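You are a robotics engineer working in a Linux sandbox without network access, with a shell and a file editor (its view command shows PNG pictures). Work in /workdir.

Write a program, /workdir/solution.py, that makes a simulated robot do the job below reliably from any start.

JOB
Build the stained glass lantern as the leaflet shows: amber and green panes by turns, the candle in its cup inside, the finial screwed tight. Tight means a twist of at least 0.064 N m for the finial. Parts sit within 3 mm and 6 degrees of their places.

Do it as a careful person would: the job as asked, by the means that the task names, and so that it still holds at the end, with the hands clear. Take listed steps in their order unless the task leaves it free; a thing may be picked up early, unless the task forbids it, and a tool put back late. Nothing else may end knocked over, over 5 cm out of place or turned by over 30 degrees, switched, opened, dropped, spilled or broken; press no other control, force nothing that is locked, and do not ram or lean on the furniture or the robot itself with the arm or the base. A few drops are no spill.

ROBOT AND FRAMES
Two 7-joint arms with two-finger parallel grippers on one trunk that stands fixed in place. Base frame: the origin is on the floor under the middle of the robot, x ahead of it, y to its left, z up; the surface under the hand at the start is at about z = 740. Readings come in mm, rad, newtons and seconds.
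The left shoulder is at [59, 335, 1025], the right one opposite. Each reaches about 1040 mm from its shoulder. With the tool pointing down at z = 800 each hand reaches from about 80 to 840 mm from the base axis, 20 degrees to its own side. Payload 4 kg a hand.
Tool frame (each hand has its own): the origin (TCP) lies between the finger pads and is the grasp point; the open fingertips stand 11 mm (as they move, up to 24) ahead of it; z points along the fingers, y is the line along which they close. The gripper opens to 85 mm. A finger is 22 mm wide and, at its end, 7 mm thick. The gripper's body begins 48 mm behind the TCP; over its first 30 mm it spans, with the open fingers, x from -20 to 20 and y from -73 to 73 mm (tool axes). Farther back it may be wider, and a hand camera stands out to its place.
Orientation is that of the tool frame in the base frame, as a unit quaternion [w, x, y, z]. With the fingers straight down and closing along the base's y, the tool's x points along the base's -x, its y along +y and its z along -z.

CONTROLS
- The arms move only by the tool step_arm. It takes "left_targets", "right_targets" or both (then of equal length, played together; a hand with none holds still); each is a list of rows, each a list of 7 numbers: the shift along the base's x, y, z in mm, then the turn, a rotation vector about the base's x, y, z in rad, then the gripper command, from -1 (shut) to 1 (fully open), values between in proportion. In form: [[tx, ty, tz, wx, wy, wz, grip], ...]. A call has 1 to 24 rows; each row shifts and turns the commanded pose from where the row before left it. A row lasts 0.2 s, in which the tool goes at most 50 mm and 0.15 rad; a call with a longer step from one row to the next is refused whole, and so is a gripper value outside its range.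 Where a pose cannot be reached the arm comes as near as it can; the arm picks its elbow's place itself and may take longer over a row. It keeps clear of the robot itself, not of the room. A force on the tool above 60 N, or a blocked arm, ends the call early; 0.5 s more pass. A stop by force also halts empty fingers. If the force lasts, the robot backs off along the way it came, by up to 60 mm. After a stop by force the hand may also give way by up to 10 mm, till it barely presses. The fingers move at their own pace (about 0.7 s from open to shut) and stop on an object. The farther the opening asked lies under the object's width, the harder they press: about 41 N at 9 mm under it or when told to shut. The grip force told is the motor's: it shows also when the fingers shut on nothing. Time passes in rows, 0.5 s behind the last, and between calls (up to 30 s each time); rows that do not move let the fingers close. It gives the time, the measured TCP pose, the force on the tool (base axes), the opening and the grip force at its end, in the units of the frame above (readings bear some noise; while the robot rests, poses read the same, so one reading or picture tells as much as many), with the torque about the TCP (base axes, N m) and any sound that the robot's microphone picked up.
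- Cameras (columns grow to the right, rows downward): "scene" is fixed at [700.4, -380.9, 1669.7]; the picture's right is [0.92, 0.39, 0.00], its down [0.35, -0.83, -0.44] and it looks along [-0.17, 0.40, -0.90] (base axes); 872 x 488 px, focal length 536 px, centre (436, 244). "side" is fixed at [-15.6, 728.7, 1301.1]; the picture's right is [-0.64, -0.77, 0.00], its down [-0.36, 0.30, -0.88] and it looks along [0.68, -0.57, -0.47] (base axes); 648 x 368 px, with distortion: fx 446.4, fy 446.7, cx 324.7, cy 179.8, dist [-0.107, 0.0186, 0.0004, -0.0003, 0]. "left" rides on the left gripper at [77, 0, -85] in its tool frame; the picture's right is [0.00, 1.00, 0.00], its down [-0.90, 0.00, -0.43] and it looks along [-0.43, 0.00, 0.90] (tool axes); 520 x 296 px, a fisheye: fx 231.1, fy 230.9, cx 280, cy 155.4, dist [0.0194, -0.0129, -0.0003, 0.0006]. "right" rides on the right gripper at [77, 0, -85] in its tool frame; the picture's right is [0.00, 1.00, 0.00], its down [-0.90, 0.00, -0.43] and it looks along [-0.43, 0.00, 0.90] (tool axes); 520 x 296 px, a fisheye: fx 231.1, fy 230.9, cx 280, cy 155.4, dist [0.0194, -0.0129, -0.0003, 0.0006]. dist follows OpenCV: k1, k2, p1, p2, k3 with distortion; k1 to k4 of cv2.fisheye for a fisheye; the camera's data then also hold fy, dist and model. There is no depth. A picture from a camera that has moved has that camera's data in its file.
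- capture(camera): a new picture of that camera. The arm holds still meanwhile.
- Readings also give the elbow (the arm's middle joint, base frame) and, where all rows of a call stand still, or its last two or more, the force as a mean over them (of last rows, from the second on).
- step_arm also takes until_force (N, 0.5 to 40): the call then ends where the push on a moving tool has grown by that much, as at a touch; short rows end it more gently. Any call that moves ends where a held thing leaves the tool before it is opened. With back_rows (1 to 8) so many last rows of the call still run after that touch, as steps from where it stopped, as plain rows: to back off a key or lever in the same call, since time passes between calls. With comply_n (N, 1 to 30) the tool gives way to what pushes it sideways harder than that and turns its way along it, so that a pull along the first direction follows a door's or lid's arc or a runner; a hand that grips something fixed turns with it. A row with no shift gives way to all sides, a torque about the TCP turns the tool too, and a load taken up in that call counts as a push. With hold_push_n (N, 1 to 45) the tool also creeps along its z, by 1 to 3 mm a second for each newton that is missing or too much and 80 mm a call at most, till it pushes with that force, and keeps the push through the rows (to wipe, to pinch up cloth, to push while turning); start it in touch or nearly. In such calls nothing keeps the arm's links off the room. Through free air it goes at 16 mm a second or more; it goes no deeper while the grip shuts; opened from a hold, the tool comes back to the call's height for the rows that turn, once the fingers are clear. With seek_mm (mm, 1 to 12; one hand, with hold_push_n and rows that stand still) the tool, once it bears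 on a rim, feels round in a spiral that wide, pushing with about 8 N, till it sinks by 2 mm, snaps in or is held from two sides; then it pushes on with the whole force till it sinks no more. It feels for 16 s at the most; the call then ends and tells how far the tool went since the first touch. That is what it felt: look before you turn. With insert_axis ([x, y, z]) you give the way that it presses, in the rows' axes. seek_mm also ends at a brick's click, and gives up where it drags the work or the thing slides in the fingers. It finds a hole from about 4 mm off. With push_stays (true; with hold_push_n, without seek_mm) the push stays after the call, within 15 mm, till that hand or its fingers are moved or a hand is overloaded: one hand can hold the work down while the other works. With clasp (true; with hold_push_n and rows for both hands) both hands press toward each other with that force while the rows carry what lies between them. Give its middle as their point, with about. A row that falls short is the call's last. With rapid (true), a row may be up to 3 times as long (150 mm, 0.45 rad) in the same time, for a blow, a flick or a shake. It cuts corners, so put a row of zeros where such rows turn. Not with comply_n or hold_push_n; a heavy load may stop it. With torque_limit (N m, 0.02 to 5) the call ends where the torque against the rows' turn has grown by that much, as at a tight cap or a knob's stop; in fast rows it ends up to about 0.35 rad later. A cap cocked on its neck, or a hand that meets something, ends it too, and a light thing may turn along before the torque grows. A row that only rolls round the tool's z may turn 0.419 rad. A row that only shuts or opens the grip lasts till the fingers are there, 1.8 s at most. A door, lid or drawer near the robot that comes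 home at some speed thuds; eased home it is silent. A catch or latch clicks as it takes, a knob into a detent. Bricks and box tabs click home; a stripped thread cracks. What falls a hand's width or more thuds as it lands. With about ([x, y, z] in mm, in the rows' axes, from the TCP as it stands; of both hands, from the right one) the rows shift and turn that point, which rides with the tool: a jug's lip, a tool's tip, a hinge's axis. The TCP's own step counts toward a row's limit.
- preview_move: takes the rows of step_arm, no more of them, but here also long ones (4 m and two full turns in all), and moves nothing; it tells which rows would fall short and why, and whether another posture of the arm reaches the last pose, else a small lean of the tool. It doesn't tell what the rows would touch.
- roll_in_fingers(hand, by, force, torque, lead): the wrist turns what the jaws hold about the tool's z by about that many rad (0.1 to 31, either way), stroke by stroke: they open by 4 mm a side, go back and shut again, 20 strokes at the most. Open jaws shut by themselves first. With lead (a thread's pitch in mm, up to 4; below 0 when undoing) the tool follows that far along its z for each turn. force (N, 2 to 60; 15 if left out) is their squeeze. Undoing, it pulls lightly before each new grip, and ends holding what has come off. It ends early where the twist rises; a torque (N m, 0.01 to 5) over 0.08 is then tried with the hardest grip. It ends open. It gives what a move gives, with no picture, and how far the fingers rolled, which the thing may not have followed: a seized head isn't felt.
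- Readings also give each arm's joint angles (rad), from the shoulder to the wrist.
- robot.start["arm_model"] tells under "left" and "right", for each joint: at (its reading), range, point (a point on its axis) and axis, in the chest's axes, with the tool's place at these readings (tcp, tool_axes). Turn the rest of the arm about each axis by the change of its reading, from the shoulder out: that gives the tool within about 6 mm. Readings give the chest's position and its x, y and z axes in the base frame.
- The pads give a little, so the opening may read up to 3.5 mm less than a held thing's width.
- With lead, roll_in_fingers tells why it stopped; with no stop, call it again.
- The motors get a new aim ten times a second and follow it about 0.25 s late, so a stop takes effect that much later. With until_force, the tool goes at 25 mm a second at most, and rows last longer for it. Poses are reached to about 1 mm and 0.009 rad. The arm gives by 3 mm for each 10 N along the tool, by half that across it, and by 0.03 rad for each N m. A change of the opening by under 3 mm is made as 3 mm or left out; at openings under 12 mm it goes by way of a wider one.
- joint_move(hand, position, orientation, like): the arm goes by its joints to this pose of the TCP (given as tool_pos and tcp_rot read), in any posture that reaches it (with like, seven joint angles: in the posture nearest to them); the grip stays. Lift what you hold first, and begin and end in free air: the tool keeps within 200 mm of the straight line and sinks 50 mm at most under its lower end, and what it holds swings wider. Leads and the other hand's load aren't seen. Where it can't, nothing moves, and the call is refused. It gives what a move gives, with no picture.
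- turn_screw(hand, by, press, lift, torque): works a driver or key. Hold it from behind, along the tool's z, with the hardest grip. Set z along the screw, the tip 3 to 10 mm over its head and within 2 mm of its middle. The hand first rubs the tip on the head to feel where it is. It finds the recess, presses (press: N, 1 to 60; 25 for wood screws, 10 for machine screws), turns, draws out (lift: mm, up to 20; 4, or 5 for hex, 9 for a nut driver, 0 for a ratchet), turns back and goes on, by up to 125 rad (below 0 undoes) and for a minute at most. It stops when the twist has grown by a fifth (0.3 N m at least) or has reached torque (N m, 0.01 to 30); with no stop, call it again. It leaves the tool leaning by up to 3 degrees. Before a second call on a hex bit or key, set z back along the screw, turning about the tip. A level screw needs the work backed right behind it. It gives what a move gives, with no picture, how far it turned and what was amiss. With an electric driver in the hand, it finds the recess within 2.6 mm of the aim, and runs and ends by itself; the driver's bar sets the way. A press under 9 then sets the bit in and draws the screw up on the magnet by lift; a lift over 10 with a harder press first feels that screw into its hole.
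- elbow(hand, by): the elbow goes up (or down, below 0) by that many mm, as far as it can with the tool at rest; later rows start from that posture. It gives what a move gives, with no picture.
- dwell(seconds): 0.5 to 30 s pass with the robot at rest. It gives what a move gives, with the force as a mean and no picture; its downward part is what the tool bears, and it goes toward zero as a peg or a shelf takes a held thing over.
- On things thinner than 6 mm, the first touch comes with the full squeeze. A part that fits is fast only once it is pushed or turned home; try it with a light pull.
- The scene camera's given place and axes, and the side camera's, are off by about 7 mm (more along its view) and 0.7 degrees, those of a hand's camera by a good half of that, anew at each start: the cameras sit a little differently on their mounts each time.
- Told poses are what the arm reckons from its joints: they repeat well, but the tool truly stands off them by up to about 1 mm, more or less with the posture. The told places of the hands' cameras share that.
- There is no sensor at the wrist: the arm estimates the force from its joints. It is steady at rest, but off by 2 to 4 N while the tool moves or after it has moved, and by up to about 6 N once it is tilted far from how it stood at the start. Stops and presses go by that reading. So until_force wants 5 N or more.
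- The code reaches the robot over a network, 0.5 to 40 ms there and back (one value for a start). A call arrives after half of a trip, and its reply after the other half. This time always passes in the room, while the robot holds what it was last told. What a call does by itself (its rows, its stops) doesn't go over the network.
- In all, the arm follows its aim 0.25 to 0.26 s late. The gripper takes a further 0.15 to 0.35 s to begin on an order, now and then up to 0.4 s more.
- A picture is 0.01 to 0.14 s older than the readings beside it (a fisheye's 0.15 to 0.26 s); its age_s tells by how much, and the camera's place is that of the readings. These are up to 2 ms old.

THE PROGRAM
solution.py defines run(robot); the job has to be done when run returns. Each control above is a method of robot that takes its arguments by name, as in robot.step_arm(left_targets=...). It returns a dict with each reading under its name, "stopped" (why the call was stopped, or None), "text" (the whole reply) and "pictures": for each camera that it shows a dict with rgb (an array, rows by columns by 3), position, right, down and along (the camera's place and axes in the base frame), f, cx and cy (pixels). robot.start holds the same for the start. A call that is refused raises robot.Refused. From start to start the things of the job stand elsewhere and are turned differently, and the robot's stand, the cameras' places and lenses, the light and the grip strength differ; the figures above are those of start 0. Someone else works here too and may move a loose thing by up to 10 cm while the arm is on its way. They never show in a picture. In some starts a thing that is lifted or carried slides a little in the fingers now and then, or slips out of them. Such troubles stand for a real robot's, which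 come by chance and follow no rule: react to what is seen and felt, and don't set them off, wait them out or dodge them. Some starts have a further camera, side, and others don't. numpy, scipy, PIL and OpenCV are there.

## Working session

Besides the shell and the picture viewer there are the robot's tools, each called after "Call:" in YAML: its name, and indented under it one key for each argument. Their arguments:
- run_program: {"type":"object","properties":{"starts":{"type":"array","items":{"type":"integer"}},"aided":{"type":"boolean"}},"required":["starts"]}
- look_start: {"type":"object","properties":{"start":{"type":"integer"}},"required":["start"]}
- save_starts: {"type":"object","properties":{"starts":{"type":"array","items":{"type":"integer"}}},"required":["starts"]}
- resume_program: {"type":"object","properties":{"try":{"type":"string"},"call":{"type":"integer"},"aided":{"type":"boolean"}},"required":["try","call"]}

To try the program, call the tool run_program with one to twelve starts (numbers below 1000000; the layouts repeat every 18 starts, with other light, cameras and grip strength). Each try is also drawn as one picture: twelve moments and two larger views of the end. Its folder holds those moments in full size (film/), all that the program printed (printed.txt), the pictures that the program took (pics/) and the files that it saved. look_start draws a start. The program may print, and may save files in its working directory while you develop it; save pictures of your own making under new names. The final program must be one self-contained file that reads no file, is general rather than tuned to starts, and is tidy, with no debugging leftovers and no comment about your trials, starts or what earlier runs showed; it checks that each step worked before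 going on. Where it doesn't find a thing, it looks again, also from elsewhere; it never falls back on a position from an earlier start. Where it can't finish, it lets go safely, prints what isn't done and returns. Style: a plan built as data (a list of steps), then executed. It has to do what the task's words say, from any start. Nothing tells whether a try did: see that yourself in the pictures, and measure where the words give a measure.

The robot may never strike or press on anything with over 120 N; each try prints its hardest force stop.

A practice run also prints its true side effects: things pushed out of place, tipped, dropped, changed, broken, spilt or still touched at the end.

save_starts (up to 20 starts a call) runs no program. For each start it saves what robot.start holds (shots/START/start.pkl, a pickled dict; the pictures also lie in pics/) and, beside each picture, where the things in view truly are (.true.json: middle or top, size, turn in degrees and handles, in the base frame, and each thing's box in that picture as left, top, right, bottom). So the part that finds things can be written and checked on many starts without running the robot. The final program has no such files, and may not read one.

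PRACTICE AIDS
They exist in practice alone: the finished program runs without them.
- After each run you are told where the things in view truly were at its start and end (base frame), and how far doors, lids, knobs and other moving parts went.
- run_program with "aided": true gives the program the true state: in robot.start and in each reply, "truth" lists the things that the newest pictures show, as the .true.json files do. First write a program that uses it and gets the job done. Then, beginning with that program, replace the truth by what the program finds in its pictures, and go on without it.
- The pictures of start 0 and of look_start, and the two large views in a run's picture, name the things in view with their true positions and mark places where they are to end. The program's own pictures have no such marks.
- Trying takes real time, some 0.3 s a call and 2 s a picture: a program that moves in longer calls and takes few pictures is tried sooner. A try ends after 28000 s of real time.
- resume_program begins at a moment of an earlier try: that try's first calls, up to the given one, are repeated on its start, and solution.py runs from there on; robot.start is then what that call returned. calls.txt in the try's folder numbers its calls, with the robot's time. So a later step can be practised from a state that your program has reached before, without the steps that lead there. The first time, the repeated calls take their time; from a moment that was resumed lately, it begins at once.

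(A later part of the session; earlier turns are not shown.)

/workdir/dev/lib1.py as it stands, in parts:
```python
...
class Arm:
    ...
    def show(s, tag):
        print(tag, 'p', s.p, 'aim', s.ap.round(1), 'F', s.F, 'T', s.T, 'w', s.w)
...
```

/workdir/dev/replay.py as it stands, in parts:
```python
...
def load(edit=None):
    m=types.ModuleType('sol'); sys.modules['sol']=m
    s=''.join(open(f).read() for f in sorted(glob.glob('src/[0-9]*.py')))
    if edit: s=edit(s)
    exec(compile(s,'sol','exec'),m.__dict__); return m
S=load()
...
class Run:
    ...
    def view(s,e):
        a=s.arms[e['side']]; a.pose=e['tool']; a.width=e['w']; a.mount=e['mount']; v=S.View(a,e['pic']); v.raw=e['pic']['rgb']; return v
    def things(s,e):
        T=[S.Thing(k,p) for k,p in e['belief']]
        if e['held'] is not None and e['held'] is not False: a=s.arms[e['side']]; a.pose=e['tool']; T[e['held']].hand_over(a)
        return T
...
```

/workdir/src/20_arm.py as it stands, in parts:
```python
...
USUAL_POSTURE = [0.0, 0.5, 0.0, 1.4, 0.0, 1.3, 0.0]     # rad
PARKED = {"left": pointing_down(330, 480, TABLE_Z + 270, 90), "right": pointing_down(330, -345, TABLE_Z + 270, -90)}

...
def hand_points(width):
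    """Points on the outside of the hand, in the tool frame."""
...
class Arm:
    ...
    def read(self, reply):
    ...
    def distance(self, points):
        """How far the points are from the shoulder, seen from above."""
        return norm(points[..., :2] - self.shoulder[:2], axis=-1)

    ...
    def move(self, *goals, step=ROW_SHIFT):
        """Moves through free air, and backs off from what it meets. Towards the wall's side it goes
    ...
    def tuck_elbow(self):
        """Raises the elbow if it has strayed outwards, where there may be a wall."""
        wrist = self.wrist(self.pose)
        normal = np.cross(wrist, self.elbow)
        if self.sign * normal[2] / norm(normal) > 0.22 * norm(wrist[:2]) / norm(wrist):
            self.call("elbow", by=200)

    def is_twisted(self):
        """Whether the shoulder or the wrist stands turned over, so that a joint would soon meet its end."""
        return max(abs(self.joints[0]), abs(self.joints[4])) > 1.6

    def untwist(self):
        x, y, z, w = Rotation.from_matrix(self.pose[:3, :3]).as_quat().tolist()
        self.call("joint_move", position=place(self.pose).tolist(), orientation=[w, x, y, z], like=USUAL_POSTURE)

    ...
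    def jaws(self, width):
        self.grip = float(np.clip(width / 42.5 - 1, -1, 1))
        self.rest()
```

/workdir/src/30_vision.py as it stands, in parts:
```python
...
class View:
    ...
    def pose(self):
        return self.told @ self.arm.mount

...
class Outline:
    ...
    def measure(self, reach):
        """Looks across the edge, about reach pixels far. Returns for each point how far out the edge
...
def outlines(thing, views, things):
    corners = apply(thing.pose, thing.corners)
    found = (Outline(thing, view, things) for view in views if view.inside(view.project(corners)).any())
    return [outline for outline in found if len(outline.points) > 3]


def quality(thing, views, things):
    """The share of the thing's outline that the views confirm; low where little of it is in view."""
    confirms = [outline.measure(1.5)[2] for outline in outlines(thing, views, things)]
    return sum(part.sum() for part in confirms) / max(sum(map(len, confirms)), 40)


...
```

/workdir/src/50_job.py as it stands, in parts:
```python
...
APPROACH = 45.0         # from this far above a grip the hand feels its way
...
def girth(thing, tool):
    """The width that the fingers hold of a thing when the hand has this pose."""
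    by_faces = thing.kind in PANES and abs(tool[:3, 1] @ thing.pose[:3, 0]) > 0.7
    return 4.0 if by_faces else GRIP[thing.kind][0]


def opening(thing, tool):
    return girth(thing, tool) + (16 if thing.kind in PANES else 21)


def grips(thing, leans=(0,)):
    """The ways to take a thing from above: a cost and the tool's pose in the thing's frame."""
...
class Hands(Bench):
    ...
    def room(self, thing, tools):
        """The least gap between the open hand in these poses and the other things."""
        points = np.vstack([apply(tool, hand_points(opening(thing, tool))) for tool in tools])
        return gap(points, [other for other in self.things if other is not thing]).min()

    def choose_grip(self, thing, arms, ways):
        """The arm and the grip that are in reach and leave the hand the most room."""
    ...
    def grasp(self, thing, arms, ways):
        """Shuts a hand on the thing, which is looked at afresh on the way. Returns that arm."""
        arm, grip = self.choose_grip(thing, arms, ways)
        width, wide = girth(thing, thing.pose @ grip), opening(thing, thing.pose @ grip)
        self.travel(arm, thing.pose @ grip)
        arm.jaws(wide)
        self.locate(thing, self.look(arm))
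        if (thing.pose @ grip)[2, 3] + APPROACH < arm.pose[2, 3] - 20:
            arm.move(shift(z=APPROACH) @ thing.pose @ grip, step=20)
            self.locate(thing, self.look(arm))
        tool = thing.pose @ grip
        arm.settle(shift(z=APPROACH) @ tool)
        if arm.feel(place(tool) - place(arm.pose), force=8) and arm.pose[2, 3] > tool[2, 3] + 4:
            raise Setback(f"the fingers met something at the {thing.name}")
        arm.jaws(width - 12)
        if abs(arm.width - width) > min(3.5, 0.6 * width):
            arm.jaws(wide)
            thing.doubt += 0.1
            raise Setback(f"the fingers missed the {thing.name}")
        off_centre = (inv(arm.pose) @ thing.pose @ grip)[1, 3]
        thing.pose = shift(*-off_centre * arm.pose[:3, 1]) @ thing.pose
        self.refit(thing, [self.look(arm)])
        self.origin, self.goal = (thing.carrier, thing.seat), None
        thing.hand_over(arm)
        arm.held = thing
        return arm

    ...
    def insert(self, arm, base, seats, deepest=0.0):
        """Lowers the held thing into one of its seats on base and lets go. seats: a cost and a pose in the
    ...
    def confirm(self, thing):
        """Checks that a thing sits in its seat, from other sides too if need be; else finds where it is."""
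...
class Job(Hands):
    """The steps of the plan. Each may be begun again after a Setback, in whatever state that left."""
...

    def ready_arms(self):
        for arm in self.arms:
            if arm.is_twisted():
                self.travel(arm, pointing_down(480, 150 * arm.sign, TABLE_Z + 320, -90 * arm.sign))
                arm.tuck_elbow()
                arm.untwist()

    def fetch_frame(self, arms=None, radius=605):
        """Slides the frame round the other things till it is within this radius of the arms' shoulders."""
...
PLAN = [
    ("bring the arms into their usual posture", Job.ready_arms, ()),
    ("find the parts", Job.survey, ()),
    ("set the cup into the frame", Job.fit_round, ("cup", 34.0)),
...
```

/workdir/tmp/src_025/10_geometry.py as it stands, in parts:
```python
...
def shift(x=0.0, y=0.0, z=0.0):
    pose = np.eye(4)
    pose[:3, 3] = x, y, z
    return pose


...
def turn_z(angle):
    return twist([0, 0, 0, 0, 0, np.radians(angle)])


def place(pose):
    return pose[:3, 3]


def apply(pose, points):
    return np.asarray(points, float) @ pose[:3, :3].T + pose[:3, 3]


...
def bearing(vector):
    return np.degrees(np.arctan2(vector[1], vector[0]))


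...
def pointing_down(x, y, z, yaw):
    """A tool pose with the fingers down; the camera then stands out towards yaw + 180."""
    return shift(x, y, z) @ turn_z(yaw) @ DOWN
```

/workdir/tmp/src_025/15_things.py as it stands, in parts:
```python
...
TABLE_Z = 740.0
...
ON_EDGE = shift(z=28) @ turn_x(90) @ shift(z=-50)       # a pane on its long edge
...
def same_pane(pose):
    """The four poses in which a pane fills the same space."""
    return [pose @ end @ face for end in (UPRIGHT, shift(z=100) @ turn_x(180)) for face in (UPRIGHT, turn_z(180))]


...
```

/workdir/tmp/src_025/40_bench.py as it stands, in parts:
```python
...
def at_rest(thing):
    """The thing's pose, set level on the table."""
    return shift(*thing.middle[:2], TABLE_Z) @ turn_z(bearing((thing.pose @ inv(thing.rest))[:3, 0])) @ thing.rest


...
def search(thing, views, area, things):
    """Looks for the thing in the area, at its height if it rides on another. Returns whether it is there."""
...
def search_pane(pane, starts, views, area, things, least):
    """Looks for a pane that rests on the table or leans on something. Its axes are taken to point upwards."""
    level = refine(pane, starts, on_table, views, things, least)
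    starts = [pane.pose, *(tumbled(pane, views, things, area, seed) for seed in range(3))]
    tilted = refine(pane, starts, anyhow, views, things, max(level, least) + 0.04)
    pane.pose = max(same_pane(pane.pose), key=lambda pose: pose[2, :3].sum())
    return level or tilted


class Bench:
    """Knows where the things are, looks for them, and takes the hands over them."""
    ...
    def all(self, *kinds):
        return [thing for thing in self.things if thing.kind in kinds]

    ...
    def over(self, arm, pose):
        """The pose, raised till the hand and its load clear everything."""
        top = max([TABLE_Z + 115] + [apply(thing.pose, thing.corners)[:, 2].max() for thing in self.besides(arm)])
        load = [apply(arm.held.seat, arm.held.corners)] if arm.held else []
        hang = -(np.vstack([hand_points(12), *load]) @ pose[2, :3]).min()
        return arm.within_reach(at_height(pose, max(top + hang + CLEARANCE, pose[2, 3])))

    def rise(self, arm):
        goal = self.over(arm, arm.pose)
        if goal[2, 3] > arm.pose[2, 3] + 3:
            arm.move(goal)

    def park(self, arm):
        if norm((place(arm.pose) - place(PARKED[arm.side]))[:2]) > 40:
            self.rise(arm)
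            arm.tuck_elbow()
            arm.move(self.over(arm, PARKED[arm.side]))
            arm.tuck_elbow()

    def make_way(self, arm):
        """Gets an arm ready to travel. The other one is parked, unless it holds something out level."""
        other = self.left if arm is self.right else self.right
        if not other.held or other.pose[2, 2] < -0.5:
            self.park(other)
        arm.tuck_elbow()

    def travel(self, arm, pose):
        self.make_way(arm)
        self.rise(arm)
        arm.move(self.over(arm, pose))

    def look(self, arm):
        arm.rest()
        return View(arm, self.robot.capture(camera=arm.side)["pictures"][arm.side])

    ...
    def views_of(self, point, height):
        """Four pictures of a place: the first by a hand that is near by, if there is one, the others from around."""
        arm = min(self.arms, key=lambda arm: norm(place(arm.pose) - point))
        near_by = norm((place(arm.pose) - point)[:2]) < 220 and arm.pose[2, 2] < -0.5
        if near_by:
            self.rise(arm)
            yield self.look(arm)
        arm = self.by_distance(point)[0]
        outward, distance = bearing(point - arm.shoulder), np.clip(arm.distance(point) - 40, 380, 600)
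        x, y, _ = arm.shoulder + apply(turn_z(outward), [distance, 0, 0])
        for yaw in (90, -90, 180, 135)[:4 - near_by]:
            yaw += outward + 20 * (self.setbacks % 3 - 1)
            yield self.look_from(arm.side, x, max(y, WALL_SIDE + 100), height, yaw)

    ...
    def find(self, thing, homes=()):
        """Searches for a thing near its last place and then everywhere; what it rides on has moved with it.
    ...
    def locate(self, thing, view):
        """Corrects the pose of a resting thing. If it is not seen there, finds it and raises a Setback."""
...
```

```bash
cd /workdir && sed -n '/^\[38\]/,/^\[86\]/p' runs/030_start1003/notes.txt | grep -v "fit frame\|elbow" | cut -c1-210
```

```text
[38] t=282 call=236 right grasp<take<pick<fit_pane w=56.0 [471.0, -169.6, 850.7]
   fit green in_slot OK [0.97, 0.95, 0.96] moved [-0.0, 0.6, 0.0] err [1.4, 1.1, -0.0] tilt 2/2.2
SETBACK something slipped out of the right hand
== recover t 284.3
[39] t=289 call=245 right views_of<find<track_down<recover w=67.9 [472.6, -169.5, 1012.3]
   fit green in_slot FAIL [0.02, 0.03, 0.03] moved [0.0, 0.0, 0.0] err [-46.6, 0.1, -0.0] tilt 2/2.2
[40] t=294 call=250 right look_from<views_of<find<track_down w=67.9 [434.3, -184.2, 1000.8]
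   fit green in_slot FAIL [0.09, 0.05, 0.1] moved [0.0, 0.0, 0.0] err [-46.6, 0.1, -0.0] tilt 2/2.2
[41] t=302 call=257 right look_from<views_of<find<track_down w=67.9 [434.2, -184.2, 1000.9]
   fit green in_slot FAIL [0.08, 0.05, 0.07] moved [0.0, 0.0, 0.0] err [-46.6, 0.1, -0.0] tilt 2/2.2
[42] t=307 call=262 right look_from<views_of<find<track_down w=67.9 [434.1, -184.6, 999.8]
   fit green in_slot FAIL [0.04, 0.04, 0.04] moved [0.0, 0.0, 0.0] err [-46.6, 0.1, -0.0] tilt 2/2.2
   fit green on_table FAIL [0.46] moved [0.0, 0.0, 0.0] err [-46.0, -0.0, -8.0] tilt 2/0.0
   fit green anyhow FAIL [0.01, 0.47, 0.56, 0.45] moved [0.0, 0.0, 0.0] err [-46.0, -0.0, -8.0] tilt 2/0.0
[43] t=314 call=265 right look_from<find<track_down<recover w=67.9 [559.9, -99.8, 1039.8]
   fit green in_slot FAIL [0.04, 0.04, 0.04] moved [0.0, 0.0, 0.0] err [-46.6, 0.1, -0.0] tilt 2/2.2
   fit green on_table OK [0.31, 0.58, 0.68, 0.49, 0.47, 0.37, 0.74, 0.33, 0.4, 0.39, 0.58, 0.29, 0.23, 0.2, 0.37] moved [318.2, 379.2, 28.0] err [288.9, 189.3, -36.0] tilt 0/90.0
   fit green anyhow OK [0.82, 0.54, 0.54, 0.51] moved [1.5, -0.6, -1.1] err [289.5, 190.5, -36.0] tilt 0/88.7
== fit_pane green 3 t 313.9
[44] t=327 call=272 left grasp<take<turn_up<pick w=19.9 [832.1, 223.1, 907.8]
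   fit green on_table OK [0.51] moved [-8.8, -2.3, -0.0] err [283.8, 180.6, -36.0] tilt 0/88.7
[45] t=329 call=275 left grasp<take<turn_up<pick w=19.9 [824.2, 215.4, 847.7]
   fit green on_table FAIL [0.27] moved [0.0, 0.0, 0.0] err [283.8, 180.6, -36.0] tilt 0/88.7
[46] t=330 call=278 left views_of<find<locate<grasp w=19.9 [824.6, 215.2, 907.8]
[47] t=334 call=281 left look_from<views_of<find<locate w=19.9 [651.3, 248.5, 1000.3]
[48] t=340 call=284 left look_from<views_of<find<locate w=19.9 [651.6, 248.6, 1000.2]
[49] t=344 call=287 left look_from<views_of<find<locate w=19.9 [651.6, 247.3, 1000.1]
   fit green on_table FAIL [0.29, 0.31, 0.38, 0.27, 0.35, 0.26, 0.28, 0.34, 0.27, 0.23, 0.32] moved [0.0, 0.0, 0.0] err [283.8, 180.6, -36.0] tilt 0/88.7
   fit green anyhow FAIL [0.36, 0.31, 0.29, 0.37] moved [0.0, 0.0, 0.0] err [283.8, 180.6, -36.0] tilt 0/88.7
[50] t=352 call=291 right look_from<find<locate<grasp w=67.9 [559.8, -100.0, 1039.5]
   fit green on_table FAIL [0.28, 0.44, 0.31, 0.36, 0.53, 0.58, 0.05, 0.33, 0.24, 0.34, 0.33, 0.27, 0.38, 0.38, 0.33] moved [0.0, 0.0, 0.0] err [283.8, 180.6, -36.0] tilt 0/88.7
   fit green anyhow FAIL [0.37, 0.0, 0.0, 0.0] moved [0.0, 0.0, 0.0] err [283.8, 180.6, -36.0] tilt 0/88.7
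[51] t=361 call=296 right look_from<find<locate<grasp w=67.9 [559.8, -330.3, 1039.8]
   fit green on_table OK [0.32, 0.28, 0.44, 0.69, 0.31, 0.36, 0.58, 0.38, 0.05, 0.33, 0.34, 0.33, 0.27, 0.38, 0.38] moved [-311.4, -213.2, 1.1] err [0.9, 0.1, 0.0] tilt 90/90.0
   fit green anyhow OK [0.83, 0.0, 0.0, 0.0] moved [2.3, -0.4, 1.8] err [3.1, -0.3, 3.3] tilt 90/88.3
SETBACK the green pane was not seen where it was expected
== recover t 360.9
== fit_pane green 3 t 366.9
[52] t=377 call=305 left grasp<take<turn_up<pick w=19.9 [472.9, -74.8, 906.5]
   fit green on_table FAIL [0.32] moved [0.0, 0.0, 0.0] err [3.1, -0.3, 3.3] tilt 90/91.7
[53] t=378 call=307 left views_of<find<locate<grasp w=19.9 [473.0, -74.8, 906.6]
[54] t=388 call=312 right look_from<views_of<find<locate w=67.9 [438.6, -79.4, 999.9]
[55] t=394 call=315 right look_from<views_of<find<locate w=67.9 [439.0, -79.1, 1000.0]
[56] t=398 call=319 right look_from<views_of<find<locate w=67.9 [438.1, -79.0, 1000.4]
   fit green on_table FAIL [0.62, 0.28, 0.25] moved [0.0, 0.0, 0.0] err [3.1, -0.3, 3.3] tilt 90/91.7
   fit green anyhow FAIL [0.48, 0.7, 0.7, 0.57] moved [0.0, 0.0, 0.0] err [3.1, -0.3, 3.3] tilt 90/91.7
[57] t=404 call=322 right look_from<find<locate<grasp w=67.9 [559.4, -100.4, 1040.3]
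   fit green on_table FAIL [0.31, 0.05, 0.49, 0.5, 0.08, 0.52, 0.29, 0.53, 0.23, 0.44, 0.53, 0.05, 0.59, 0.28, 0.37] moved [0.0, 0.0, 0.0] err [3.1, -0.3, 3.3] tilt 90/91.7
   fit green anyhow FAIL [0.72, 0.0, 0.0, 0.0] moved [0.0, 0.0, 0.0] err [3.1, -0.3, 3.3] tilt 90/91.7
[58] t=414 call=328 right look_from<find<locate<grasp w=67.9 [559.6, -329.9, 1040.0]
   fit green on_table FAIL [0.31, 0.05, 0.49, 0.5, 0.08, 0.52, 0.29, 0.53, 0.23, 0.44, 0.65, 0.53, 0.05, 0.59, 0.28] moved [0.0, 0.0, 0.0] err [3.1, -0.3, 3.3] tilt 90/91.7
   fit green anyhow FAIL [0.69, 0.0, 0.0, 0.0] moved [0.0, 0.0, 0.0] err [3.1, -0.3, 3.3] tilt 90/91.7
[59] t=424 call=333 right look_from<find<locate<grasp w=67.9 [419.9, -330.4, 959.2]
   fit green on_table FAIL [0.05, 0.08, 0.35, 0.65, 0.05, 0.27, 0.46, 0.58, 0.37, 0.47, 0.53, 0.45, 0.48, 0.35, 0.53] moved [0.0, 0.0, 0.0] err [3.1, -0.3, 3.3] tilt 90/91.7
   fit green anyhow FAIL [0.69, 0.49, 0.49, 0.46] moved [0.0, 0.0, 0.0] err [3.1, -0.3, 3.3] tilt 90/91.7
[60] t=436 call=339 right look_from<find<locate<grasp w=67.9 [520.5, -200.8, 939.6]
   fit green on_table FAIL [0.05, 0.08, 0.67, 0.35, 0.05, 0.27, 0.51, 0.46, 0.58, 0.37, 0.47, 0.35, 0.43, 0.35, 0.21] moved [0.0, 0.0, 0.0] err [3.1, -0.3, 3.3] tilt 90/91.7
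   fit green anyhow FAIL [0.69, 0.6, 0.59, 0.56] moved [0.0, 0.0, 0.0] err [3.1, -0.3, 3.3] tilt 90/91.7
[61] t=449 call=344 left look_from<find<locate<grasp w=19.9 [559.4, 120.0, 1040.5]
   fit green on_table OK [0.04, 0.11, 0.36, 0.08, 0.68, 0.26, 0.48, 0.52, 0.56, 0.4, 0.5, 0.45, 0.17, 0.38, 0.33] moved [0.2, 101.1, -4.8] err [0.6, 0.9, 0.0] tilt 90/90.0
   fit green anyhow FAIL [0.69, 0.54, 0.5, 0.58] moved [0.0, 0.0, 0.0] err [0.6, 0.9, 0.0] tilt 90/90.0
SETBACK the green pane was not seen where it was expected
== recover t 449.3
== put_down t 457.7
== fit_pane green 3 t 457.7
[62] t=462 call=351 left grasp<take<turn_up<pick w=19.9 [468.6, -74.4, 905.2]
   fit green on_table FAIL [0.09] moved [0.0, 0.0, 0.0] err [0.6, 0.9, 0.0] tilt 90/90.0
[63] t=463 call=353 left views_of<find<locate<grasp w=19.9 [468.6, -74.3, 905.1]
[64] t=472 call=357 right look_from<views_of<find<locate w=67.9 [434.6, -78.1, 999.7]
[65] t=478 call=360 right look_from<views_of<find<locate w=67.9 [434.5, -77.7, 1000.1]
[66] t=484 call=364 right look_from<views_of<find<locate w=67.9 [435.1, -77.6, 999.6]
   fit green on_table FAIL [0.1, 0.08] moved [0.0, 0.0, 0.0] err [0.6, 0.9, 0.0] tilt 90/90.0
   fit green anyhow OK [0.48, 0.67, 0.19, 0.78] moved [58.0, -83.9, -29.5] err [5.8, -10.9, -10.4] tilt 2/11.0
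SETBACK the green pane was not seen where it was expected
== recover t 483.6
== fit_pane green 3 t 488.3
[67] t=497 call=375 right grasp<take<pick<fit_pane w=72.1 [519.0, -169.9, 907.5]
   fit green on_table OK [0.68] moved [-3.3, 7.6, -0.0] err [3.2, -3.1, -10.4] tilt 2/11.0
[68] t=499 call=378 right grasp<take<pick<fit_pane w=72.1 [517.8, -162.3, 883.9]
   fit green on_table OK [0.46] moved [1.6, 0.7, 0.0] err [5.0, -2.4, -10.4] tilt 2/11.0
[69] t=506 call=385 right grasp<take<pick<fit_pane w=59.1 [520.8, -162.6, 841.3]
   fit green on_table FAIL [0.35] moved [0.0, 0.0, 0.0] err [2.9, -6.8, -11.2] tilt 5/11.0
[70] t=514 call=392 right look_at_load<insert<fit_pane w=58.8 [523.7, -52.8, 983.5]
   fit green in_hand OK [0.51, 0.49, 0.47, 0.48] moved [5.2, -0.4, 0.2] err [-0.9, 0.2, -11.8] tilt 9/2.2
[71] t=521 call=399 right look_at_load<insert<fit_pane w=58.8 [521.6, -50.8, 973.6]
   fit green in_hand OK [0.57, 0.48, 0.53, 0.52] moved [2.6, -3.9, 4.3] err [0.0, -2.3, -7.5] tilt 8/2.0
[72] t=527 call=406 right look_at_load<insert<fit_pane w=58.8 [521.0, -50.3, 969.3]
   fit green in_hand OK [0.56, 0.49, 0.54, 0.58] moved [1.7, 2.5, -1.0] err [0.0, -2.2, -9.0] tilt 8/2.2
[73] t=534 call=413 right look_at_load<insert<fit_pane w=58.8 [521.4, -48.1, 970.4]
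   fit green in_hand OK [0.75, 0.49, 0.55, 0.54] moved [2.2, 1.7, 3.3] err [0.7, -1.4, -5.6] tilt 6/1.6
[74] t=540 call=420 right look_at_load<insert<fit_pane w=58.8 [520.3, -51.5, 967.0]
   fit green in_hand OK [0.78, 0.59, 0.54, 0.51] moved [2.3, 2.5, 4.8] err [1.2, 0.2, -0.3] tilt 4/2.1
[75] t=544 call=425 right look_at_load<insert<fit_pane w=58.8 [523.6, -52.1, 962.1]
   fit green in_hand OK [0.89, 0.86, 0.52, 0.53] moved [1.2, 0.5, -0.1] err [1.0, 0.5, -0.3] tilt 3/1.4
SETBACK the green pane does not go into its seat
== recover t 549.3
== fit_pane green 3 t 552.1
[76] t=554 call=438 right look_at_load<insert<fit_pane w=58.4 [523.3, -52.4, 971.7]
   fit green in_hand OK [0.92, 0.92, 0.47, 0.46] moved [0.6, -0.2, 0.1] err [1.1, 0.1, -0.6] tilt 1/0.4
[77] t=558 call=443 right look_at_load<insert<fit_pane w=58.4 [524.4, -51.3, 962.5]
   fit green in_hand OK [0.95, 0.94, 0.49, 0.54] moved [0.1, 0.2, -0.5] err [1.1, 0.3, -1.4] tilt 1/0.9
[78] t=570 call=452 right views_of<confirm<fit_pane w=64.0 [531.3, -51.1, 910.4]
   fit green in_seat OK [0.77, 0.77, 0.45] moved [0.4, -0.3, -0.5] err [0.3, 0.7, -0.5] tilt 0/0.2
== fit_pane green 5 t 569.5
[79] t=574 call=458 right grasp<take<pick<fit_pane w=72.1 [517.2, -168.1, 904.4]
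   fit rack on_table OK [0.81] moved [-0.2, 0.8, 0.0] err [1.8, 1.2, 0.0] tilt 0/0.0
   fit green in_slot FAIL [0.08, 0.08, 0.07] moved [0.0, 0.0, 0.0] err [-6.2, -112.8, -6.0] tilt 0/0.0
[80] t=575 call=460 right views_of<find<track_down<locate w=72.1 [517.2, -168.1, 904.4]
   fit green in_slot FAIL [0.07, 0.06, 0.08] moved [0.0, 0.0, 0.0] err [-6.2, -112.8, -6.0] tilt 0/0.0
[81] t=580 call=465 right look_from<views_of<find<track_down w=72.1 [478.8, -179.2, 1000.9]
   fit green in_slot FAIL [0.05, 0.05, 0.07] moved [0.0, 0.0, 0.0] err [-6.2, -112.8, -6.0] tilt 0/0.0
[82] t=588 call=472 right look_from<views_of<find<track_down w=72.1 [478.4, -182.3, 1001.2]
   fit green in_slot FAIL [0.04, 0.04, 0.13] moved [0.0, 0.0, 0.0] err [-6.2, -112.8, -6.0] tilt 0/0.0
[83] t=593 call=477 right look_from<views_of<find<track_down w=72.1 [480.0, -181.1, 1000.1]
   fit green in_slot FAIL [0.04, 0.04, 0.11] moved [0.0, 0.0, 0.0] err [-6.2, -112.8, -6.0] tilt 0/0.0
   fit green on_table OK [0.45, 0.7, 0.33, 0.29, 0.3, 0.39, 0.28] moved [-46.4, 161.8, 28.0] err [0.7, 1.1, 0.0] tilt 90/90.0
   fit green anyhow FAIL [0.64, 0.4, 0.39, 0.41] moved [0.0, 0.0, 0.0] err [0.7, 1.1, 0.0] tilt 90/90.0
SETBACK the green pane was not seen where it was expected
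== recover t 592.9
== fit_pane green 5 t 597.8
[84] t=609 call=487 left grasp<take<turn_up<pick w=19.9 [468.2, -77.0, 906.4]
   fit green on_table FAIL [0.27] moved [0.0, 0.0, 0.0] err [0.7, 1.1, 0.0] tilt 90/90.0
[85] t=610 call=489 left views_of<find<locate<grasp w=19.9 [468.2, -77.1, 906.5]
[86] t=619 call=493 right look_from<views_of<find<locate w=72.1 [436.4, -77.5, 999.7]
```

View /workdir/runs/030_start1003/film.png

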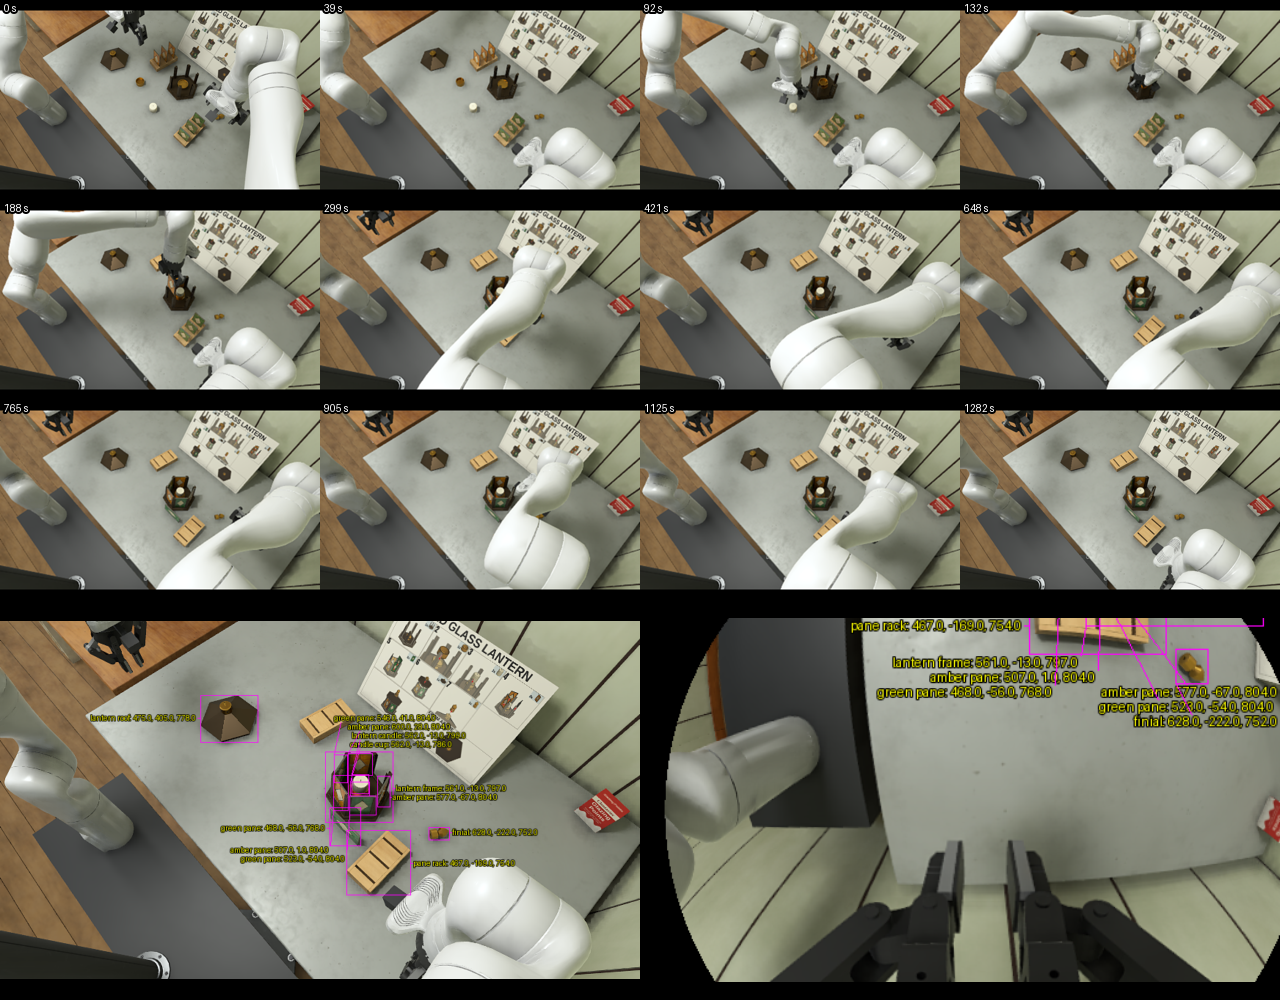

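```bash
cd /workdir && cat > tmp/show.py <<'EOF'
import sys; sys.path.insert(0,'dev')
from replay import *
R=Run(sys.argv[1]); ids=[int(a) for a in sys.argv[2].split(',')]
ims=[]
for i in ids:
    e=R.L[i]; v=R.view(e); im=(255*(v.raw/255.)**.8).astype(np.uint8); im=cv2.resize(im,None,fx=1.5,fy=1.5,interpolation=cv2.INTER_CUBIC)
    cv2.putText(im,str(i),(5,20),0,.7,(255,255,0),2); ims.append(im)
if len(ims)%2: ims.append(ims[0]*0)
cv2.imwrite('tmp/show.png',np.vstack([np.hstack(ims[k:k+2]) for k in range(0,len(ims),2)])[...,::-1])
EOF
python tmp/show.py runs/030_start1003 39,40,41,42,52,56
```

```text
(no output)
```

View /workdir/tmp/show.png

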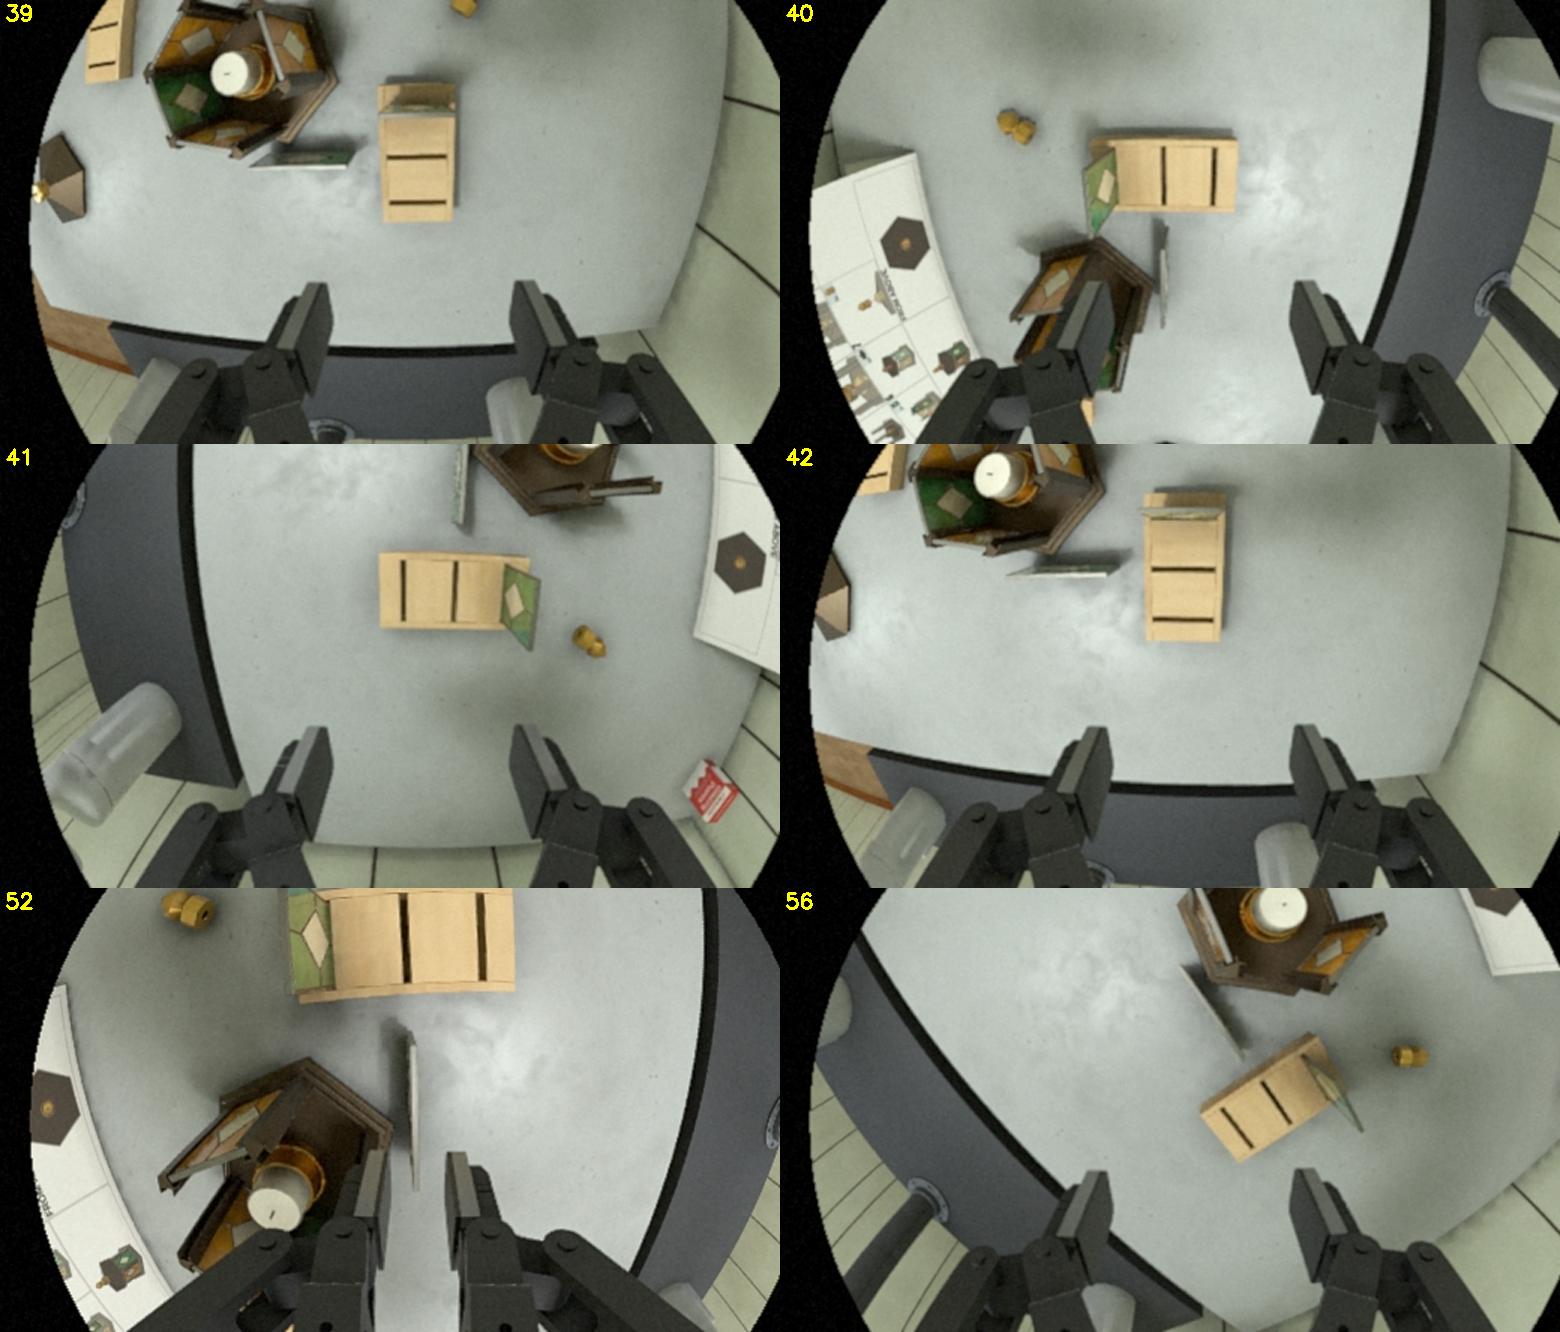

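```bash
cd /workdir && python tmp/show.py runs/030_start1050 31,34 && cat > tmp/grip.py <<'EOF'
import sys; sys.path.insert(0,'dev')
from replay import *
class Rb:
    def __init__(s,n): s.start=pickle.load(open(f'shots/{n}/start.pkl','rb'))
R=Run('runs/030_start1050'); e=R.L[34]
j=S.Job(Rb(0)); j.things=R.things(e)
tr=[t for t in e['truth'] if t['name']=='amber pane' and t['tilt']>80][0]; print(tr)
pane=min(j.all('amber'),key=lambda t:t.pose[2,3]); 
views=[R.view(x) for x in R.L[31:35]]
print(S.search(pane,views,np.array([[350,650],[-200,100.]]),j.things)); print(pane.pose)
for cost,g in S.grips(pane,(0,-15,15,-30,30)):
    tool=pane.pose@g; half=S.shift(*(S.place(j.over(j.left,tool))-S.place(tool))*[.4,.4,.5])@tool
    print('%.0f'%cost,S.place(tool),tool[:3,2],tool[:3,0].round(1),'room %.1f %.1f'%(j.room(pane,[tool]),j.room(pane,[half])),'low %.1f'%S.apply(tool,S.hand_points(56))[:,2].min()) if cost<22 and S.apply(tool,S.hand_points(56))[:,2].min()>737 else 0
EOF
python tmp/grip.py
```

```text
{'name': 'amber pane', 'centre': [462.0, -94.0, 742.0], 'size': [56.0, 4.0, 100.0], 'yaw': -111.0, 'tilt': 90, 'foot_top_z': [740.0, 744.0]}
0.8479377684892542
[[  -0.04    0.35   -0.94  508.45]
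 [  -0.1     0.93    0.35 -112.4 ]
 [   0.99    0.11   -0.01  740.71]
 [   0.      0.      0.      1.  ]]
```

View /workdir/tmp/show.png

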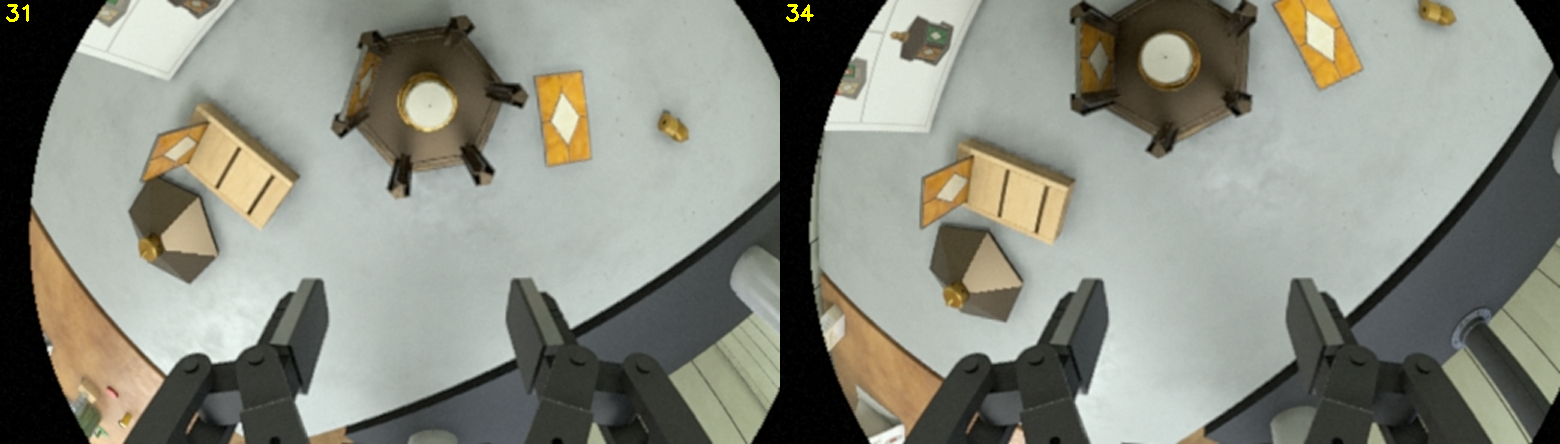

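```bash
cd /workdir && python - <<'EOF'
import glob,re
n=0;tot=0
for d in sorted(glob.glob('runs/0[123][0-9]_start*')):
    k=d[5:8]
    if k in('021','022','023') or int(k)<14: continue
    try: L=open(d+'/notes.txt').read().split('\n')
    except: continue
    tot+=1; step=''
    for i,l in enumerate(L):
        if l.startswith('== ') and 'recover' not in l: step=l[3:].split(' t ')[0]
        if l.startswith('SETBACK') and 'slipped' in l:
            prev=[x for x in L[:i] if x.startswith('[')][-1]; t0=int(re.search(r't=(\d+)',prev).group(1))
            t1=float(L[i+1].split()[-1]) if L[i+1].startswith('==') else 0
            nxt=[x for x in L[i:i+12] if x.startswith('[')]
            thud=any('thud' in x for x in L[i-2:i+4])
            print(d[5:],step,'| after',prev.split()[4][:28],'dt %.1f'%(t1-t0),'THUD'*thud, nxt[0].split('w=')[1] if nxt else '')
print(tot)
EOF
```

```text
020_start36 fetch_frame | after grasp<fetch_frame dt 7.7  71.8 [587.6, 281.3, 904.0]
020_start42 fit_pane green 1 | after grasp<take<pick<fit_pane dt 1.8  68.4 [608.8, -198.5, 913.3]
020_start47 fit_pane green 5 | after grasp<take<pick<fit_pane dt 4.0 THUD 68.1 [675.2, -138.5, 1010.4]
024_start78 fit_pane green 5 | after grasp<take<pick<fit_pane dt 2.5  68.1 [702.1, -212.4, 1011.6]
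024_start79 fetch_frame | after grasp<fetch_frame dt 11.9  35.6 [515.2, -16.0, 903.9]
024_start81 fit_pane amber 0 | after grasp<take<pick<fit_pane dt 1.4  68.0 [603.3, 324.3, 912.3]
024_start94 fit_pane amber 0 | after grasp<take<pick<fit_pane dt 1.4  68.8 [610.2, 381.1, 915.0]
024_start94 fit_pane green 5 | after grasp<take<pick<fit_pane dt 1.7  68.0 [571.9, -94.3, 911.3]
029_start1028 fit_pane green 1 | after grasp<take<pick<fit_pane dt 1.7  67.9 [607.1, -212.9, 910.9]
029_start1042 fit_pane amber 4 | after grasp<take<pick<fit_pane dt 11.0 THUD 68.0 [574.9, -38.3, 1009.4]
029_start1042 fit_pane amber 4 | after grasp<take<turn_up<pick dt 7.8 THUD 68.0 [410.6, -178.5, 934.0]
029_start1042 fit_pane green 1 | after grasp<take<pick<fit_pane dt 1.0  68.0 [614.6, -113.5, 912.2]
029_start15 fetch_frame | after grasp<fetch_frame dt 7.4  35.3 [538.5, -11.4, 903.8]
029_start79 fetch_frame | after grasp<fetch_frame dt 11.4  35.2 [527.2, -5.8, 904.2]
029_start94 fit_pane amber 0 | after grasp<take<pick<fit_pane dt 1.2  68.4 [610.7, 382.1, 911.7]
029_start94 fit_pane green 3 | after grasp<take<pick<fit_pane dt 1.8  68.0 [527.0, -105.6, 912.7]
029_start94 fit_pane green 5 | after grasp<take<pick<fit_pane dt 1.0  68.0 [573.5, -96.2, 912.6]
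030_start1003 fit_pane green 3 | after grasp<take<pick<fit_pane dt 2.3  67.9 [472.6, -169.5, 1012.3]
030_start1007 screw_finial | after grasp<take<lay_for_tipping<s dt 1.7  35.9 [565.9, -240.4, 972.2]
030_start1029 fit_pane amber 0 | after grasp<take<pick<fit_pane dt 1.0  68.0 [513.5, 249.5, 910.8]
030_start1050 fit_pane amber 2 | after grasp<take<pick<fit_pane dt 6.9 THUD 67.8 [511.9, 58.3, 1009.6]
42
```

```bash
cd /workdir && python - <<'EOF'
import glob,re,collections,numpy as np
D=collections.defaultdict(list); by=collections.defaultdict(list)
for d in sorted(glob.glob('runs/0[123][0-9]_start*')):
    k=d[5:8]
    if k in('021','022','023') or int(k)<14: continue
    try: L=open(d+'/notes.txt').read().split('\n')
    except: continue
    for i,l in enumerate(L):
        m=re.match(r'\s+fit (\w+) in_hand OK .* moved (\[.*?\])',l)
        if m:
            v=np.array(eval(m.group(2))); kind='pane' if m.group(1) in('amber','green') else m.group(1)
            D[kind].append(v)
            if abs(v[2])>2.5 or np.hypot(*v[:2])>3: by[d[5:]].append('%s %s'%(kind,v.tolist()))
        if l.startswith('SETBACK') and 'slipped' in l: by[d[5:]].append('OUT')
for k,v in D.items():
    v=np.array(v); print(k,len(v),'z pct',np.percentile(v[:,2],[0,2,10,50,90,100]).round(1))
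for k,v in by.items(): print(k,'; '.join(v))
EOF
```

```text
cup 42 z pct [-1.6 -1.4 -1.2 -0.6  0.5  0.9]
candle 43 z pct [-4.2 -3.4 -1.6 -0.4  0.5  1.1]
pane 261 z pct [-12.5  -7.7  -3.1  -0.2   0.8   4.8]
roof 74 z pct [-7.4 -6.2 -1.8 -0.1  0.4  1.2]
finial 141 z pct [-5.1 -1.3 -0.8  0.3  1.3  2.5]
020_start36 OUT
020_start40 pane [0.2, -0.0, -8.1]; pane [0.7, -0.2, -6.6]
020_start42 candle [-0.2, 0.4, -4.2]; pane [0.0, -0.2, -3.0]; OUT; pane [1.0, 0.7, -5.2]; roof [-0.2, -0.5, -3.6]
020_start44 roof [0.1, 0.8, -4.1]
020_start45 pane [1.0, 1.1, -3.2]; roof [1.0, 1.3, -7.3]
020_start46 pane [-1.1, -0.6, -6.7]; pane [-1.7, 0.8, -5.7]; pane [2.4, -0.4, -12.5]
020_start47 pane [0.2, -0.6, -7.4]; OUT
024_start78 pane [0.7, 0.7, -8.1]; OUT
024_start79 OUT
024_start81 OUT; pane [0.5, -0.2, -7.2]; finial [0.0, -0.1, -5.1]
024_start94 candle [0.2, 0.6, -3.3]; OUT; OUT; roof [0.4, 0.9, -7.4]
024_start97 pane [0.2, -0.0, -6.3]; roof [0.5, -0.3, -4.2]
029_start1028 pane [-0.3, 0.6, -5.9]; pane [-0.6, 0.1, -7.8]; OUT
029_start1029 pane [-0.3, 1.0, -4.7]; pane [-0.8, -0.3, -11.2]; pane [-0.3, -0.3, -3.7]; pane [0.1, -1.9, -3.1]
029_start1042 pane [-0.4, -0.3, -4.9]; OUT; pane [0.5, -0.1, -3.7]; OUT; OUT; roof [0.9, -0.6, -5.0]
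029_start15 OUT; pane [0.2, -0.2, -5.7]
029_start79 OUT
029_start94 OUT; pane [-0.2, 0.9, -6.6]; OUT; OUT
030_start1003 pane [1.4, 0.4, -7.4]; OUT; pane [5.2, -0.4, 0.2]; pane [2.6, -3.9, 4.3]; pane [1.7, 2.5, -1.0]; pane [2.2, 1.7, 3.3]; pane [2.3, 2.5, 4.8]
030_start1007 pane [0.8, -0.9, -6.8]; OUT
030_start1029 OUT; pane [1.1, 0.6, -5.1]; pane [-1.2, -0.2, -5.8]
030_start1049 pane [-0.1, -1.1, -2.6]
030_start1050 OUT
030_start1059 pane [0.4, 0.2, -7.9]; pane [-0.3, -0.1, -5.3]
```

```bash
cd /workdir && cat > tmp/ed.py <<'EOF'
def sub(f,a,b):
    s=open(f).read(); assert s.count(a)==1,(f,a,s.count(a)); open(f,'w').write(s.replace(a,b))
G,T,A,V,B,J=['src/'+n for n in('10_geometry.py','15_things.py','20_arm.py','30_vision.py','40_bench.py','50_job.py')]
EOF
python - <<'EOF'
import sys; sys.path.insert(0,'tmp')
from ed import *
sub(A,'pointing_down(330, 480, TABLE_Z + 270, 90), "right": pointing_down(330, -345,','pointing_down(420, 500, TABLE_Z + 270, 90), "right": pointing_down(430, -360,')
sub(J,'''    def ready_arms(self):
        for arm in self.arms:
            if arm.is_twisted():
                self.travel(arm, pointing_down(480, 150 * arm.sign, TABLE_Z + 320, -90 * arm.sign))
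                arm.tuck_elbow()
                arm.untwist()

''','')
sub(J,'''    ("bring the arms into their usual posture", Job.ready_arms, ()),
''','')
sub(B,'''            self.park(other)
        arm.tuck_elbow()
''','''            self.park(other)
        arm.tuck_elbow()
        if arm.is_twisted() and not arm.held:
            self.rise(arm)
            arm.move(pointing_down(480, 200 * arm.sign, TABLE_Z + 320, 180))
            arm.untwist()
''')
sub(B,'''        outward, distance = bearing(point - arm.shoulder), np.clip(arm.distance(point) - 40, 380, 600)
        x, y, _ = arm.shoulder + apply(turn_z(outward), [distance, 0, 0])
        for yaw in (90, -90, 180, 135)[:4 - near_by]:
            yaw += outward + 20 * (self.setbacks % 3 - 1)
            yield''','''        for yaw in (75, 180, -75, 130)[:4 - near_by]:
            yaw += bearing(point - arm.shoulder) + 15 * (self.setbacks % 3 - 1)
            spot = point - apply(turn_z(yaw), [height / 3, 0, 0])
            x, y, _ = arm.shoulder + (spot - arm.shoulder) * np.clip(1, *np.divide((380, 620), arm.distance(spot)))
            yield''')
sub(B,'''    pane.pose = max(same_pane(pane.pose), key=lambda pose: pose[2, :3].sum())
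    return level or tilted
''','''    pane.pose = max(same_pane(pane.pose), key=lambda pose: pose[2, :3].sum())
    if norm(apply(at_rest(pane) - pane.pose, pane.corners), axis=1).max() < 8:
        pane.pose = at_rest(pane)
    return level or tilted
''')
sub(V,'''    """The share of the thing's outline that the views confirm; low where little of it is in view."""
    confirms = [outline.measure(1.5)[2] for outline in outlines(thing, views, things)]
    return sum(part.sum() for part in confirms) / max(sum(map(len, confirms)), 40)
''','''    """The share of the thing's outline that the views confirm. It is low where little of it is in view,
    and nil where another of its kind already accounts for what is seen."""
    twins = [other for other in things if other.kind == thing.kind and other is not thing]
    confirms = [outline.measure(1.5)[2] for outline in outlines(thing, views, things)]
    if len(confirms) < min(len(views), 2) or any(norm(twin.middle - thing.middle) < 30 for twin in twins):
        return 0.0
    return sum(part.sum() for part in confirms) / max(sum(map(len, confirms)), 40)
''')
sub(J,'''        arm, grip = self.choose_grip(thing, arms, ways)
        width, wide = girth(thing, thing.pose @ grip), opening(thing, thing.pose @ grip)
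        self.travel(arm, thing.pose @ grip)
        arm.jaws(wide)
        self.locate(thing, self.look(arm))
        if (thing.pose @ grip)[2, 3] + APPROACH < arm.pose[2, 3] - 20:
            arm.move(shift(z=APPROACH) @ thing.pose @ grip, step=20)
            self.locate(thing, self.look(arm))
        tool = thing.pose @ grip
''','''        edge_on = thing.rest is ON_EDGE and thing.carrier is None       # to the camera of the hand that takes it
        if edge_on:
            self.find(thing)
        arm, grip = self.choose_grip(thing, arms, ways(thing))
        width, wide = girth(thing, thing.pose @ grip), opening(thing, thing.pose @ grip)
        self.travel(arm, thing.pose @ grip)
        arm.jaws(wide)
        if not edge_on:
            self.locate(thing, self.look(arm))
        if (thing.pose @ grip)[2, 3] + APPROACH < arm.pose[2, 3] - 20 and not edge_on:
            arm.move(shift(z=APPROACH) @ thing.pose @ grip, step=20)
            self.locate(thing, self.look(arm))
        tool = thing.pose @ grip
''')
EOF
grep -n "self.grasp\|self.take" src/50_job.py
```

```text
129:        arm = self.grasp(thing, arms, grips(thing, leans))
304:            arm = self.grasp(frame, self.by_distance(frame.middle), ways)
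357:        self.carry_to(self.holder() or self.take(thing, [arm], leans=(0, -15, 15)), poses)
371:            arm = self.grasp(thing, [self.left], [(0, slant_grip(thing))])
381:            arm = self.holder() or self.take(pane, self.arms, leans=(0, -15, 15, -30, 30))
392:        self.grasp(pane, [self.right], [(0, top) for top in tops if (pane.pose @ top)[1, 0] < 0.5])
412:        return self.take(thing, arms or [nearest], leans)
```

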